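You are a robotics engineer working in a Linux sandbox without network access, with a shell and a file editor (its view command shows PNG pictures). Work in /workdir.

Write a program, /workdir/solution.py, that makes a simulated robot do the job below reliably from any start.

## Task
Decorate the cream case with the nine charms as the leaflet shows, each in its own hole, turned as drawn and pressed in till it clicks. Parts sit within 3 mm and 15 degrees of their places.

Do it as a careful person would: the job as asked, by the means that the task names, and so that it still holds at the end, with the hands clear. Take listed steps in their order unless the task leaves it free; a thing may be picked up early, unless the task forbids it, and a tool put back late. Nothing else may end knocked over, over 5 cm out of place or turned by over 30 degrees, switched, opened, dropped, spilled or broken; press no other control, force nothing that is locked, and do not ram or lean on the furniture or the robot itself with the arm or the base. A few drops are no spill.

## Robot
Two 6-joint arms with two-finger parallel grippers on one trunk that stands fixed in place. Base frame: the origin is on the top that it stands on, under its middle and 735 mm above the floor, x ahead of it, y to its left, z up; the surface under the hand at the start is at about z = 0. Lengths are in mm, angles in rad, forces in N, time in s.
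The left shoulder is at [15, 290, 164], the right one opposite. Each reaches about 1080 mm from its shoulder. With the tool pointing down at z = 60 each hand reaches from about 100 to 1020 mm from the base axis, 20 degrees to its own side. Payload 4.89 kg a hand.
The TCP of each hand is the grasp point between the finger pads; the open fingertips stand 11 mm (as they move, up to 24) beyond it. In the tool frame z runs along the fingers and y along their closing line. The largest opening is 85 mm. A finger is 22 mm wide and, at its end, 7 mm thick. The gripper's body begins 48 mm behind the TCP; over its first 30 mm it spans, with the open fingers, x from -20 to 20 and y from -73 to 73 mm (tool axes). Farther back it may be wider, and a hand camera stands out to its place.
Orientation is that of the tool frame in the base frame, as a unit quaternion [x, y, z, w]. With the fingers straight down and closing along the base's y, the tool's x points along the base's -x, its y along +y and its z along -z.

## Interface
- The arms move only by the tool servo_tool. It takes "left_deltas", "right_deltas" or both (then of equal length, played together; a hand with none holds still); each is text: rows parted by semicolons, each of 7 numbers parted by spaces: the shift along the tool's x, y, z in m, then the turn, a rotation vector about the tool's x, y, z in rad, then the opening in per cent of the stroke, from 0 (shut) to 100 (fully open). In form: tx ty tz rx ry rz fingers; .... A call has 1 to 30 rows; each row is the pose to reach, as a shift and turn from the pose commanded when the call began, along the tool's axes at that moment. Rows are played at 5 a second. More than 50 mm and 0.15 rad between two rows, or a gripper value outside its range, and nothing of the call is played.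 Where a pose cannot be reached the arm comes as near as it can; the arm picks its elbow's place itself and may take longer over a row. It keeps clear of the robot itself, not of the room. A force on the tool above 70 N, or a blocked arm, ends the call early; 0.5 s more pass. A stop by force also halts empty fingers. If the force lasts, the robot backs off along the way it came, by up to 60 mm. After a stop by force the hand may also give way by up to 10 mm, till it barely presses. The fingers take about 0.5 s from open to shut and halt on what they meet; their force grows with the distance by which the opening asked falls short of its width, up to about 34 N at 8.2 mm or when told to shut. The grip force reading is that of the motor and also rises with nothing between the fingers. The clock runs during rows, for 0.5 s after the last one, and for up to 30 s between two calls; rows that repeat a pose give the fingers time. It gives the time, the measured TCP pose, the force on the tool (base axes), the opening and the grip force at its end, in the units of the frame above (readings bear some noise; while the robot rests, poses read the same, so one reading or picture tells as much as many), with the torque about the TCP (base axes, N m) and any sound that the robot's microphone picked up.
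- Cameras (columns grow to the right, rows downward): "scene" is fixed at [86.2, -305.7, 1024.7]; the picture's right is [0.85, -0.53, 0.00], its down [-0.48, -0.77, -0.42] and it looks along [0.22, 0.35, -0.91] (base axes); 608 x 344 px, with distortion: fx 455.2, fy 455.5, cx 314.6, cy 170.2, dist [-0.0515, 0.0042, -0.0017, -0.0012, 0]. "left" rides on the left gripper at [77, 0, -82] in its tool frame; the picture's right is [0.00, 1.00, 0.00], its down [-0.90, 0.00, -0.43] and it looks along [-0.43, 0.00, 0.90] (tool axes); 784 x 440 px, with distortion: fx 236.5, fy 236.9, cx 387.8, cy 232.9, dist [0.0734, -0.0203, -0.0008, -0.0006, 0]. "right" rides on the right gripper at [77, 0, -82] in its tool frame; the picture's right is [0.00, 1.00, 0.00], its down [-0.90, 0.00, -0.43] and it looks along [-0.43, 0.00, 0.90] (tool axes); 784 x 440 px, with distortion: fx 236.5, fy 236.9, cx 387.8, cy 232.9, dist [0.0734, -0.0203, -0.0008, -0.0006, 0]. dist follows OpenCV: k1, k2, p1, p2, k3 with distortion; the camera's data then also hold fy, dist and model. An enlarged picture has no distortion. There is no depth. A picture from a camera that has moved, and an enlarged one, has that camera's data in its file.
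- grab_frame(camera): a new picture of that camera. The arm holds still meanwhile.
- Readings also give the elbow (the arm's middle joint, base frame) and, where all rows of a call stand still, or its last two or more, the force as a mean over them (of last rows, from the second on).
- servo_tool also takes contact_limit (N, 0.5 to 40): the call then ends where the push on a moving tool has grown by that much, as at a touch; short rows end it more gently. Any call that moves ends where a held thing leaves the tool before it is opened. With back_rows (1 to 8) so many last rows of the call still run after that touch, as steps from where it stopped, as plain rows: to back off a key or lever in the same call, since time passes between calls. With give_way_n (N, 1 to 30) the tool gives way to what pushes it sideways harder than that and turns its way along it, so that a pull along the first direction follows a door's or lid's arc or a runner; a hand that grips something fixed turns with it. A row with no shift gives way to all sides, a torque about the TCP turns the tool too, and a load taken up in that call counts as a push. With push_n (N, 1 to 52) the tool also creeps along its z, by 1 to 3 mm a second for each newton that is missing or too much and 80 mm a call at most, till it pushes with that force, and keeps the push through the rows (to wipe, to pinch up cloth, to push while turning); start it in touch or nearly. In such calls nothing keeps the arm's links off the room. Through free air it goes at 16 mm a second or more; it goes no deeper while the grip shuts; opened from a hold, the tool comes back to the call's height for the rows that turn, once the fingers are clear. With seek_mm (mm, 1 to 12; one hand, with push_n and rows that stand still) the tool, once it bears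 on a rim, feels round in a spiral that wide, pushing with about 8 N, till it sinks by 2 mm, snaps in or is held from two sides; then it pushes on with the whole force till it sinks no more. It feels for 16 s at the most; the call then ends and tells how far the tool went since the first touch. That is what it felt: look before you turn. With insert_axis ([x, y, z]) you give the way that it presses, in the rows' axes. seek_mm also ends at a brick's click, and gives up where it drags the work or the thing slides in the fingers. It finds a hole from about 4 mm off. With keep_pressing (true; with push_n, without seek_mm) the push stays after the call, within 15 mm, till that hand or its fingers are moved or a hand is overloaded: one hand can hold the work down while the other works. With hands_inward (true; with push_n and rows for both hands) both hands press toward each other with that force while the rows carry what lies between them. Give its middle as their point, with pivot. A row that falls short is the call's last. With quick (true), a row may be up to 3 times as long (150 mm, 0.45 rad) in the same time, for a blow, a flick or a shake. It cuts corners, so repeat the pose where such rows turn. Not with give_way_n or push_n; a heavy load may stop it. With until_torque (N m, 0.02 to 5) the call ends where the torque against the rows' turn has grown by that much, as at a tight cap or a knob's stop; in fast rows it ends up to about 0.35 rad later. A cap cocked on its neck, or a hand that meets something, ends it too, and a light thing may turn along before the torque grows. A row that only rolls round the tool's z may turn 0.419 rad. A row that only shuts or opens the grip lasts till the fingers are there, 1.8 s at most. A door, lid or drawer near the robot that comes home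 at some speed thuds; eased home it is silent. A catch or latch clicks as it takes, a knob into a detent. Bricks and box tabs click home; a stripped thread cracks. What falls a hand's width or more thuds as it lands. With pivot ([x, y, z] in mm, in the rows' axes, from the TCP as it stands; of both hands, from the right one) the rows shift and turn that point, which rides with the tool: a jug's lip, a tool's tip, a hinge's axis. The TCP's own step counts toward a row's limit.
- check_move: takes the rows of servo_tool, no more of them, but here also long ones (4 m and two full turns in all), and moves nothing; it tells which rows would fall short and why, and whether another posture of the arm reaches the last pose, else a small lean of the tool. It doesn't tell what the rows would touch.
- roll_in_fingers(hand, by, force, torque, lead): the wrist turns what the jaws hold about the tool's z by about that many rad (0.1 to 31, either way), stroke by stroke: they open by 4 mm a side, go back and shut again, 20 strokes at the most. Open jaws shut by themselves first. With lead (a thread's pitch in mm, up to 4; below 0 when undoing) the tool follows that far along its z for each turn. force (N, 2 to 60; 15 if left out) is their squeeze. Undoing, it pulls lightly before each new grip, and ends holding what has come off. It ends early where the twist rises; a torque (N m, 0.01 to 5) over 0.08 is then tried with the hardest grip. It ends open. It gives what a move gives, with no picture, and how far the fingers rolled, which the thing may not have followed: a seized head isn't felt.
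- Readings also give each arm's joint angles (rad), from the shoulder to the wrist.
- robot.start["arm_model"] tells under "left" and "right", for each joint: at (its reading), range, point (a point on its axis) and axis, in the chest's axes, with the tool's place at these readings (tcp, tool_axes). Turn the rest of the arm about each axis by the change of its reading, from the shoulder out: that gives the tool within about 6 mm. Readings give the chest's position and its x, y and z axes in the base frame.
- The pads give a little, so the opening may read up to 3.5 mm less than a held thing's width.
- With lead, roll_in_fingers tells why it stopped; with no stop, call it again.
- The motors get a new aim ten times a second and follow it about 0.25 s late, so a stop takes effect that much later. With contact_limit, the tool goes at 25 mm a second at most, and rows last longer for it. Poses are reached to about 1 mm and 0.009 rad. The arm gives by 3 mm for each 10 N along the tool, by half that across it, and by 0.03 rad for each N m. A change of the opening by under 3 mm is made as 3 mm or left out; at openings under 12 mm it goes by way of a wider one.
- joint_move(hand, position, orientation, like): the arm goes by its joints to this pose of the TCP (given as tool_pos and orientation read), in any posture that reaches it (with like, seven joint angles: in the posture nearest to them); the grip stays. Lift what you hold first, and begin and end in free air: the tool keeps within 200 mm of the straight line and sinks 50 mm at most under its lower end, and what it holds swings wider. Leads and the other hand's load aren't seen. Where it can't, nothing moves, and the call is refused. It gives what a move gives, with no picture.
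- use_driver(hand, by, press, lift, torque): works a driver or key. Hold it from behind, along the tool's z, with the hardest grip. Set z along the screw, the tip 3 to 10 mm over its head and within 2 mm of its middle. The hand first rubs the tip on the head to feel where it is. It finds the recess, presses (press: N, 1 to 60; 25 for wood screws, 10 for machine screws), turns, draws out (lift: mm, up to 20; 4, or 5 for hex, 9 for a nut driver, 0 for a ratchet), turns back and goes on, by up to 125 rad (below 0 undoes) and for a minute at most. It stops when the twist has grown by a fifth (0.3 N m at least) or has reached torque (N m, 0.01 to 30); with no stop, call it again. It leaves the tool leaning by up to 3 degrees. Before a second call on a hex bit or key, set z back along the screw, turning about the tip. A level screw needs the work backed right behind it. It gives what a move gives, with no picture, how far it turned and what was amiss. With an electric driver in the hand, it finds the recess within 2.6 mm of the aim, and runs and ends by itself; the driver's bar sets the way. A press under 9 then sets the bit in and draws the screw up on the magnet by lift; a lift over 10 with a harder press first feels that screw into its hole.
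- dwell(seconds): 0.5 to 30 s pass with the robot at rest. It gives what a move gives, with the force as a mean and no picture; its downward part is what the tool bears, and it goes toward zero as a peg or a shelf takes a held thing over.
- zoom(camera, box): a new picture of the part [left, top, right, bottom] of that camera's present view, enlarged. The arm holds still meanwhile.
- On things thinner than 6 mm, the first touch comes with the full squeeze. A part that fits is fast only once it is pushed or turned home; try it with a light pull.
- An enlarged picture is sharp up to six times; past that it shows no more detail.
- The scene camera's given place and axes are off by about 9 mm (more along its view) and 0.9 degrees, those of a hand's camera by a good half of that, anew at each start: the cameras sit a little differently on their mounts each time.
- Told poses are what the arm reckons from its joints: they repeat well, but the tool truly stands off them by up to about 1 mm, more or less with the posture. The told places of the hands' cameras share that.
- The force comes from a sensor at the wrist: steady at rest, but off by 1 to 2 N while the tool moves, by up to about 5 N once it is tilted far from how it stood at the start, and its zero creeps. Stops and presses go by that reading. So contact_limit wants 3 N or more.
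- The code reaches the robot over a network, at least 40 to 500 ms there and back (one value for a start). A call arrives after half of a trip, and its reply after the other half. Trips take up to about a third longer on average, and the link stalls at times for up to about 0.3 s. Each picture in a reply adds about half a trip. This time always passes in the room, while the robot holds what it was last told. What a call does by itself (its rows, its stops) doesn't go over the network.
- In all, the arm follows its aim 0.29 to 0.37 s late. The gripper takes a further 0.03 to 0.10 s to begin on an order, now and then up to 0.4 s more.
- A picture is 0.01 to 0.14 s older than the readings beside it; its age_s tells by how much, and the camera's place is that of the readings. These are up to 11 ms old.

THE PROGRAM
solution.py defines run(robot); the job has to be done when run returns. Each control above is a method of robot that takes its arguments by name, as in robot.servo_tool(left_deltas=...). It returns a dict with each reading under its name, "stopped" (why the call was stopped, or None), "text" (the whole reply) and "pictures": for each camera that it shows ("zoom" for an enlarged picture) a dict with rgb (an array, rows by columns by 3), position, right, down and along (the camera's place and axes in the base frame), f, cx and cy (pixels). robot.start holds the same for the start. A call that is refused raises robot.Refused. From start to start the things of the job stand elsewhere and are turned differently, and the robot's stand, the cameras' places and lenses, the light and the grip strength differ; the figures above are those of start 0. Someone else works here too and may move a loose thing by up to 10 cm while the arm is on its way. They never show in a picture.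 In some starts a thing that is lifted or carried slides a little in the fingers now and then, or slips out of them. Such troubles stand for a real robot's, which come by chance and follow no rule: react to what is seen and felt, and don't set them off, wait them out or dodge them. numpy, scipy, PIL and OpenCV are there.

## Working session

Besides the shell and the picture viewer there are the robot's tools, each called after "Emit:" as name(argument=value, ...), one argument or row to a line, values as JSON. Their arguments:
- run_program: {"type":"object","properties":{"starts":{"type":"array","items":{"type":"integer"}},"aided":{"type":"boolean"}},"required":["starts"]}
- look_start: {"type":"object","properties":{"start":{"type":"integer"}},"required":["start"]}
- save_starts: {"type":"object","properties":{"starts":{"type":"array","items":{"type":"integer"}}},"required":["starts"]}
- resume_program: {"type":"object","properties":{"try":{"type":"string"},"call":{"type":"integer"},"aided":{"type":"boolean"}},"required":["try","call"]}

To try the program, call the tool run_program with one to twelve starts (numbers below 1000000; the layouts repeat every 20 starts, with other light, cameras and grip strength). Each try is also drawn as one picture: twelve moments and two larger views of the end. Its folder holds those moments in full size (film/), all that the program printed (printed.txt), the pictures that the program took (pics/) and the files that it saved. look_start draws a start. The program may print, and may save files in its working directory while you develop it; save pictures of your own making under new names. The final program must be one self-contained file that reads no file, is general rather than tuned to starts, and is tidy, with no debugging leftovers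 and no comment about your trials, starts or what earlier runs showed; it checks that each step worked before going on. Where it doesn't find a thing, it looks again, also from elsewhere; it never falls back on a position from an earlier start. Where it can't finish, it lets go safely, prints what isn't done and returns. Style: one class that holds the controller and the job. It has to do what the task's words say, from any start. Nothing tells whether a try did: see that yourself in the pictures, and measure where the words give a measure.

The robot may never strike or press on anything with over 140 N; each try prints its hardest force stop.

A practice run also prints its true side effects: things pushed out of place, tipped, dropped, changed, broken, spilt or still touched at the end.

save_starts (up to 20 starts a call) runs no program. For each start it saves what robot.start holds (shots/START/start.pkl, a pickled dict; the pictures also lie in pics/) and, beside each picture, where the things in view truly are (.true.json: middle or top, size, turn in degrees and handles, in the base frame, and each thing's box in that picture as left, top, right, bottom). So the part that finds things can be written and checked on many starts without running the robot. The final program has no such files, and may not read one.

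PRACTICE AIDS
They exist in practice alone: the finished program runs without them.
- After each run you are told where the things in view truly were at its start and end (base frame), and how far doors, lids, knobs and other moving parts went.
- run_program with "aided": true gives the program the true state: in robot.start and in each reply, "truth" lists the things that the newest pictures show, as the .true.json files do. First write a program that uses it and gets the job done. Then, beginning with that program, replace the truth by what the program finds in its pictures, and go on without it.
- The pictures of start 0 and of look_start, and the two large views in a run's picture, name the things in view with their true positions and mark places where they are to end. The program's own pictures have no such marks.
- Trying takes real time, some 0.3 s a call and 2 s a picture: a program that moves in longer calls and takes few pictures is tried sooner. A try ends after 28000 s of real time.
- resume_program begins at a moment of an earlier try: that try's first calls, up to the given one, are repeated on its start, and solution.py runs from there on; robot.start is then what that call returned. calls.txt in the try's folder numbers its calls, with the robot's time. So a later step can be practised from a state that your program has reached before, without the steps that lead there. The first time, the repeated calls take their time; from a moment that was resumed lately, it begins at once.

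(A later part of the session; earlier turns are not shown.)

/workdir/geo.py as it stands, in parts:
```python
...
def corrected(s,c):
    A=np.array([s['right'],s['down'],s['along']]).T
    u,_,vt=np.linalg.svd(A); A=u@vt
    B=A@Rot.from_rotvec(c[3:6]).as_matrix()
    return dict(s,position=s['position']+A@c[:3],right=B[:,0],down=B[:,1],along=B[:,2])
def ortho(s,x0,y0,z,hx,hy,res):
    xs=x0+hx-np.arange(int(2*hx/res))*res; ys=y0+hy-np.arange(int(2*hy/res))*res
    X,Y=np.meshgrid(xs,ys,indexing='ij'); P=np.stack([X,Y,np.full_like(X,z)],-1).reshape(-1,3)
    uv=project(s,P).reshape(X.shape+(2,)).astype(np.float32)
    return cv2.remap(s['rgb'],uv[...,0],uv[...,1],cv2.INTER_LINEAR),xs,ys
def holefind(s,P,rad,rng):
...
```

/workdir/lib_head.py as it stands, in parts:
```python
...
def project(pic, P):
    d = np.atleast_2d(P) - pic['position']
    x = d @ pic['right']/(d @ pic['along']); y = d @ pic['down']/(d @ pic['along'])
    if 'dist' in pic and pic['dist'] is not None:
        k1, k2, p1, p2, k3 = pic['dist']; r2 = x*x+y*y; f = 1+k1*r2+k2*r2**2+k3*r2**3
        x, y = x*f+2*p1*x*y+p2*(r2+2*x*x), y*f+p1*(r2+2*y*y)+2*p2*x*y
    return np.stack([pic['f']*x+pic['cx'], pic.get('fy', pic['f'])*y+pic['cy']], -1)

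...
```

View /workdir/v/a.png

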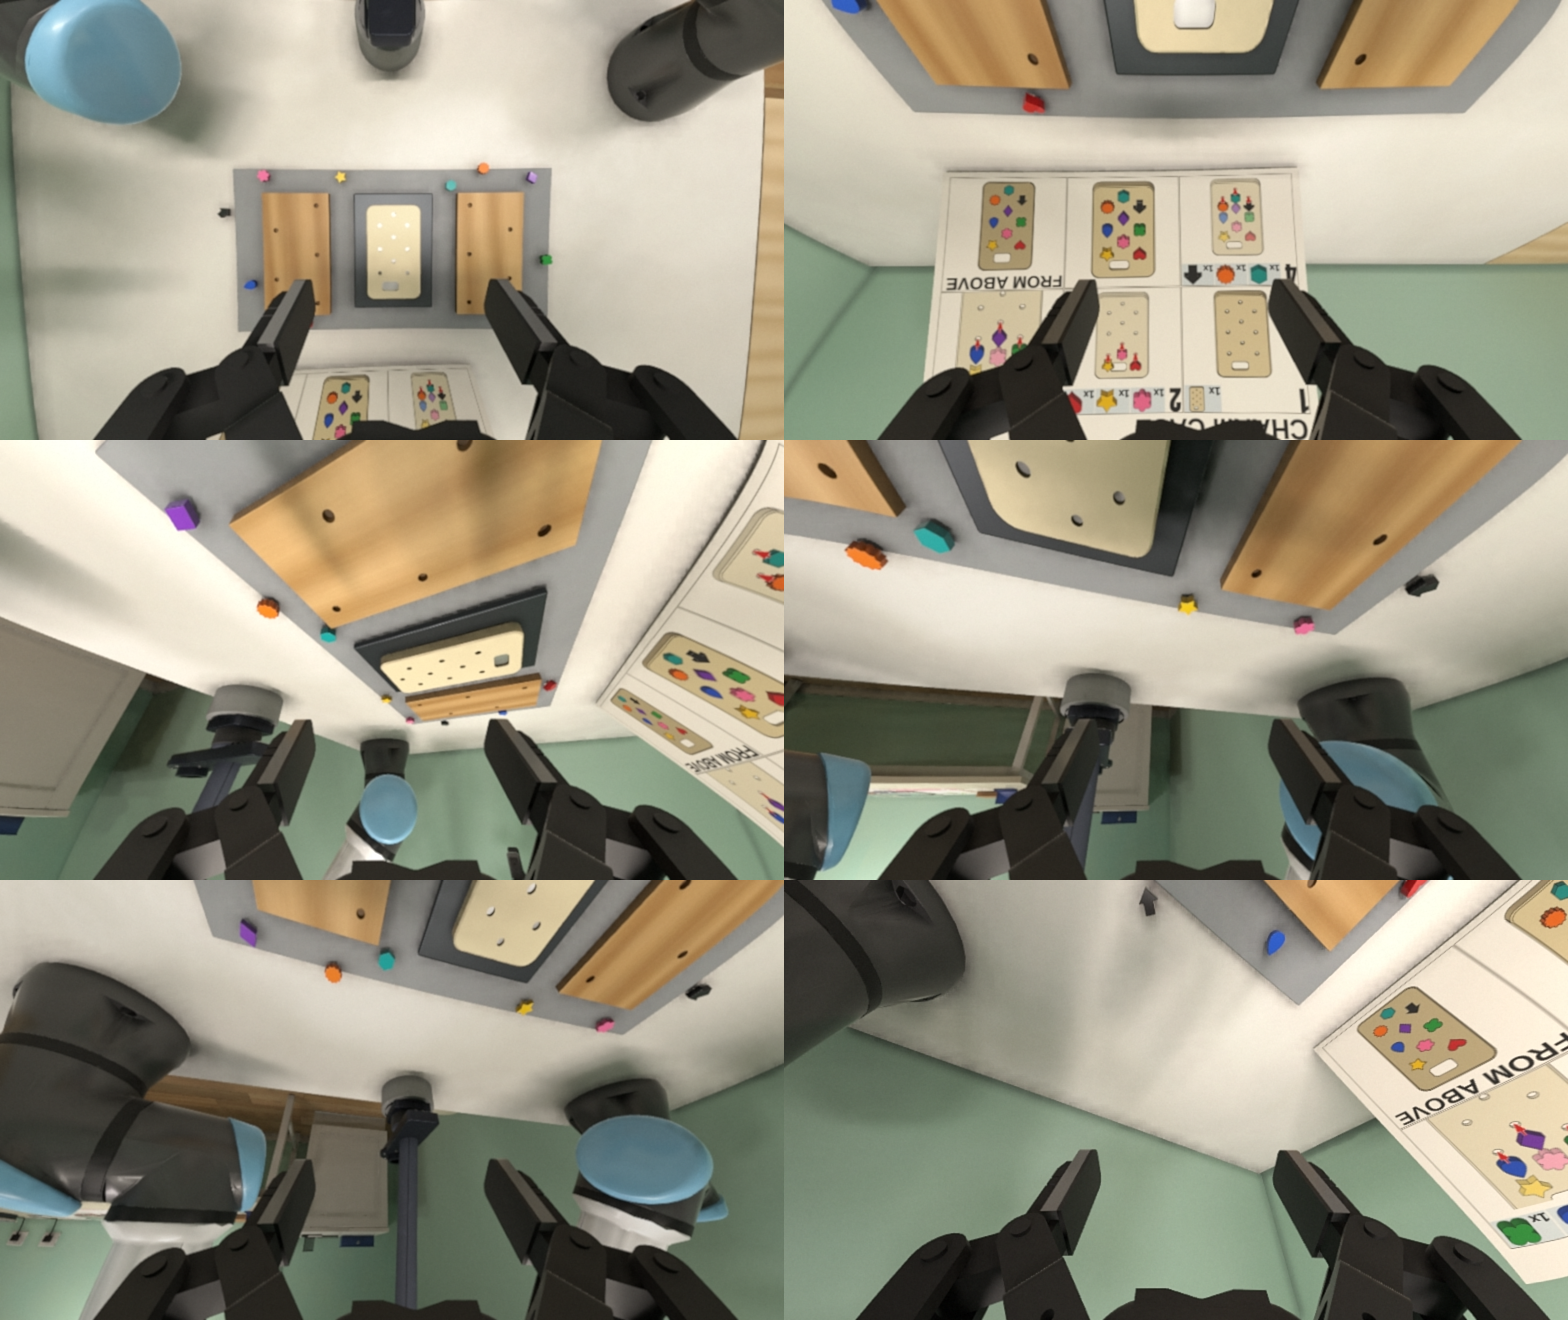

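```bash
cd /workdir; cat > t5.py <<'EOF'
from geo import *
S,T=pickle.load(open('runs/005_start1/shots.pkl','rb'))
cl=pickle.load(open('cal_003_start1_left.pkl','rb')); cr=pickle.load(open('cal_003_start1_right.pkl','rb'))
S=[corrected(s,cl if s['side']=='left' else cr) for s in S]
def ray(s,uv):
    K=np.array([[s['f'],0,s['cx']],[0,s['fy'],s['cy']],[0,0,1]])
    x,y=cv2.undistortPointsIter(np.array([[uv]],float),K,s['dist'],None,None,(3,50,1e-9))[0,0]
    return s['right']*x+s['down']*y+s['along']
def on(s,uv,z):
    d=ray(s,uv); return (s['position']+d*(z-s['position'][2])/d[2]).round(0)
print('walls',on(S[11],(1265-784,1172-880),0),on(S[11],(900-784,1048-880),0),on(S[4],(1400-784,265),0),on(S[3],(12,150),0), 'post',on(S[3],(390,72),0))
print('leaflet bottom',on(S[4],(948-784,168),0),on(S[4],(1296-784,166),0))
# stand holes
for s,y in ((S[0],163),(S[2],-152)):
    im,xs,ys=ortho(s,345,y,18.5,110,60,0.4); g=im.mean(-1)
    m=(g<0.6*cv2.medianBlur(g.astype(np.uint8),51)).astype(np.uint8)
    n,l,st,c=cv2.connectedComponentsWithStats(m)
    for k in range(1,n):
        if 100<st[k,4]<400 and abs(st[k,2]-st[k,3])<6:
            P=np.array([xs[0]-c[k,1]*0.4,ys[0]-c[k,0]*0.4,18.5]); print('hole',(P[:2]-[340.2,5.6]).round(1),'d',(2*np.sqrt(st[k,4]/np.pi)*0.4).round(1))
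# leaflet plane
t=[t for t in T if 'leaflet' in t['name']][0]; print(t)
a=np.radians(t['yaw']+90); ex=np.array([np.cos(a),np.sin(a),0]); ey=np.array([-np.sin(a),np.cos(a),0])
def lortho(s,front,lean,res=0.5):
    U,V=np.meshgrid(np.arange(220,-220,-res),np.arange(310,-10,-res))
    up=ex*np.sin(lean)+np.array([0,0,np.cos(lean)])
    P=np.array([*t['centre'][:2],0])+ex*front+U[...,None]*ey+V[...,None]*up
    uv=project(s,P.reshape(-1,3)).reshape(U.shape+(2,)).astype(np.float32)
    return cv2.remap(s['rgb'],uv[...,0],uv[...,1],cv2.INTER_CUBIC)
def cost(x):
    A,B,C=[lortho(S[i],x[0],x[1],2).astype(float).mean(-1)[95:150,10:-10] for i in (4,5,6)]
    hp=lambda A:A-cv2.GaussianBlur(A,(0,0),4)
    return -np.corrcoef(hp(A).ravel(),hp(B).ravel())[0,1]
best=min(((cost([f,l]),f,l) for f in np.arange(-104,-85,1.) for l in np.radians(np.arange(20,40,1.)))); print(best,np.degrees(best[2]))
im=lortho(S[4],best[1],best[2])[...,::-1].copy()
for k in range(-200,201,50):
    for m in range(0,301,50): cv2.drawMarker(im,(int((220-k)/0.5),int((310-m)/0.5)),(0,0,255),cv2.MARKER_CROSS,7)
cv2.imwrite('v/a.png',im)
EOF
python3 t5.py
```

```text
walls [ 779. -569.    0.] [  60. -599.    0.] [793. 454.   0.] [ 176. -594.    0.] post [49.  3.  0.]
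leaflet bottom [ 543. -277.    0.] [539. 139.  -0.]
hole [ 84.7 124.4] d 6.2
hole [ 44.5 189.7] d 6.4
hole [  4.7 124.3] d 5.6
hole [-35.5 190. ] d 5.8
hole [  84.7 -125.3] d 6.3
hole [  44.3 -190.3] d 6.4
hole [   4.8 -124.7] d 5.6
{'name': 'charm case leaflet', 'centre': [637.0, -70.0, 133.0], 'size': [420.0, 193.0, 265.0], 'yaw': -89.0, 'tilt': 0, 'foot_top_z': [0.0, 265.0]}
(np.float64(-0.9665369441902736), np.float64(-100.0), np.float64(0.5235987755982988)) 29.999999999999996
```

View /workdir/v/a.png

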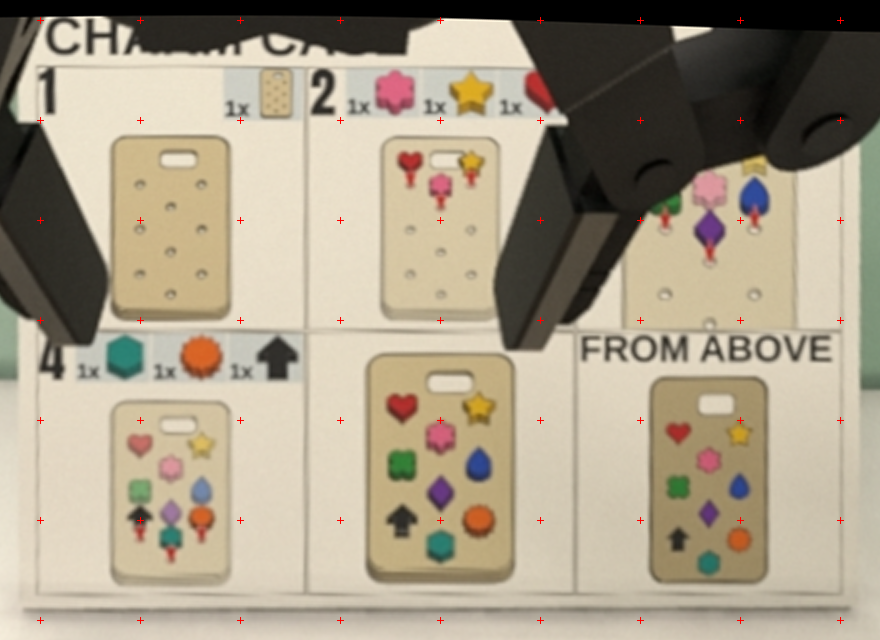

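```bash
cd /workdir; cat > t6.py <<'EOF'
from geo import *
H0=np.array([(33,22),(33,-22),(14,0),(-5,22),(-5,-22),(-24,0),(-43,22),(-43,-22),(-60,0)],float)
M=np.array([[0,1,0],[-0.9031,0,-0.4294],[-0.4294,0,0.9031]])
for run in ['003_start1','003_start3']:
  S,T=pickle.load(open(f'runs/{run}/shots.pkl','rb'))
  for side in ['left','right']:
    V=[s for s in S if s['tag']=='case' and s['side']==side][:8 if side=='left' else 6]
    c=pickle.load(open(f'cal_{run}_{side}.pkl','rb'))
    obs=[]
    for k,s in enumerate(V):
        sc=corrected(s,c)
        for h in range(9):
            r=holefind(sc,np.r_[H0[h]+[340,5.5],32.4],2.9,3)
            if r and r[1]>0.3: obs.append((k,h,project(sc,r[0])[0],r[1]))
    for var in ('told','tool'):
        W=V if var=='told' else [dict(s,position=s['tool_p']+s['tool_R']@[77,0,-82],right=s['tool_R']@M[0],down=s['tool_R']@M[1],along=s['tool_R']@M[2]) for s in V]
        def res(x):
            cs=[corrected(s,x[:6]) for s in W]; Hh=Rot.from_rotvec([x[10],x[11],x[9]]).apply(np.c_[H0,np.zeros(9)])+x[6:9]
            return np.concatenate([project(cs[k],Hh[h])[0]-uv for k,h,uv,_ in obs])
        o=least_squares(res,np.r_[c,340,5,32,0,0,0],loss='soft_l1')
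        print(run,side,var,'rms',np.sqrt(np.mean(o.fun**2)).round(2),o.x[:3].round(2),np.degrees(o.x[3:6]).round(2),o.x[6:9].round(2),np.degrees(o.x[9:]).round(2))
EOF
python3 t6.py
```

```text
003_start1 left told rms 0.58 [-7.08 -0.63 -2.26] [-0.22  0.54  0.29] [339.68   5.67  32.62] [-0.23  0.22 -0.25]
003_start1 left tool rms 0.65 [-6.96 -0.04 -1.89] [-0.09  0.5   0.58] [339.86   5.02  31.53] [-0.47  0.32 -0.22]
003_start1 right told rms 0.52 [-6.62  5.42  0.69] [ 0.2  -0.3  -0.26] [339.77   5.29  31.68] [ 0.18 -0.14  0.13]
003_start1 right tool rms 0.53 [-4.66  5.05  1.05] [ 0.08 -0.98  0.54] [339.25   5.16  30.87] [-0.76 -0.12  0.17]
003_start3 left told rms 0.6 [ 4.1  -6.02  2.84] [-0.06  0.1  -0.2 ] [339.91   6.27  32.65] [ 0.19  0.16 -0.19]
003_start3 left tool rms 0.58 [ 3.78 -5.88  2.72] [-0.07  0.16  0.14] [339.95   5.12  32.11] [-0.11  0.03 -0.1 ]
003_start3 right told rms 0.61 [-3.68  1.88 -1.56] [0.49 0.72 0.67] [341.15   6.23  32.52] [ 0.07  0.08 -0.45]
003_start3 right tool rms 0.59 [-1.35  2.64 -1.25] [ 0.7  -0.09  1.39] [340.56   5.33  31.93] [-0.86 -0.02 -0.18]
```

```bash
cd /workdir; cat > t7.py <<'EOF'
from geo import *
run='003_start1'
S,T=pickle.load(open(f'runs/{run}/shots.pkl','rb')); T={t['name']:t for t in T}
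def prof(n):
    t=T[n]; s=[s for s in S if s['tag']==n][0]
    s=corrected(s,pickle.load(open(f'cal_{run}_{s["side"]}.pkl','rb')))
    z=t['centre'][2]+6+(0.6 if s['side']=='left' else -0.2)
    res=0.04;h=14
    g=np.arange(-h,h,res); U,V=np.meshgrid(g,-g); a=np.radians(t['yaw'])
    P=np.stack([t['centre'][0]+U*np.cos(a)-V*np.sin(a),t['centre'][1]+U*np.sin(a)+V*np.cos(a),np.full_like(U,z)],-1).reshape(-1,3)
    uv=project(s,P).reshape(U.shape+(2,)).astype(np.float32)
    im=cv2.remap(s['rgb'],uv[...,0],uv[...,1],cv2.INTER_CUBIC).astype(float)
    return im,g
for n,k in (('pink flower charm',6),('green clover charm',4),('blue raindrop charm',1),('orange sun charm',12),('yellow star charm',5)):
    im,g=prof(n); ch=im.max(-1)-im.min(-1); m=((ch>30)|(im.min(-1)>200)).astype(np.uint8)
    if 'green' in n: m=(im[...,1]-im[...,0]>35).astype(np.uint8)
    if 'orange' in n: m=(im[...,0]-im[...,2]>85).astype(np.uint8)
    c=max(cv2.findContours(m,cv2.RETR_EXTERNAL,cv2.CHAIN_APPROX_NONE)[0],key=cv2.contourArea); M=cv2.moments(c)
    p=(c[:,0]-[M['m10']/M['m00'],M['m01']/M['m00']])*[0.04,-0.04]
    r=np.hypot(*p.T); a=np.degrees(np.arctan2(p[:,0],p[:,1]))
    if k>1:
        w=360/k; f=np.abs((a+w/2)%w-w/2); b=np.linspace(0,w/2,11)
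        print(n,[(round(float(x),1),round(float(np.median(r[abs(f-x)<w/60])),2)) for x in b])
    else:
        ys=np.array([p[:,1].max()-d for d in (0.1,1,2,3,4,6,8,10,11,12,13,14,15,16,17,18,18.5,18.8)])
        print(n,p[:,1].min(),p[:,1].max(),[(round(float(np.ptp(p[abs(p[:,1]-y)<0.05,0])/2),2),round(float(y),2)) for y in ys if (abs(p[:,1]-y)<0.05).any()])
S,T=pickle.load(open(f'runs/003_start3/shots.pkl','rb'))
ims=[s['rgb'][:430,177:607,::-1] for s in S if s['tag'] in('black arrow charm','blue raindrop charm','red heart charm')]
cv2.imwrite('v/a.png',np.vstack([np.hstack(ims[r*3:r*3+3]) for r in range(3)]))
EOF
python3 t7.py
```

```text
pink flower charm [(0.0, 9.16), (3.0, 9.1), (6.0, 9.04), (9.0, 8.85), (12.0, 8.66), (15.0, 8.36), (18.0, 8.07), (21.0, 7.68), (24.0, 7.33), (27.0, 6.92), (30.0, 6.74)]
green clover charm [(0.0, 5.87), (4.5, 6.45), (9.0, 7.16), (13.5, 7.7), (18.0, 8.14), (22.5, 8.49), (27.0, 8.77), (31.5, 9.01), (36.0, 9.18), (40.5, 9.26), (45.0, 9.31)]
blue raindrop charm -8.121851402918072 10.71814859708193 [(0.2, 10.62), (1.1, 9.72), (2.0, 8.72), (2.86, 7.72), (3.64, 6.72), (5.04, 4.72), (6.12, 2.72), (6.88, 0.72), (7.08, -0.28), (7.24, -1.28), (7.2, -2.28), (7.12, -3.28), (6.74, -4.28), (6.24, -5.28), (5.38, -6.28), (3.92, -7.28), (2.54, -7.78), (1.2, -8.08)]
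orange sun charm [(0.0, 8.98), (1.5, 8.92), (3.0, 8.73), (4.5, 8.54), (6.0, 8.36), (7.5, 8.19), (9.0, 8.04), (10.5, 7.89), (12.0, 7.74), (13.5, 7.68), (15.0, 7.67)]
yellow star charm [(0.0, 9.61), (3.6, 9.03), (7.2, 8.28), (10.8, 7.65), (14.4, 7.14), (18.0, 6.73), (21.6, 6.38), (25.2, 6.08), (28.8, 5.83), (32.4, 5.64), (36.0, 5.5)]
```

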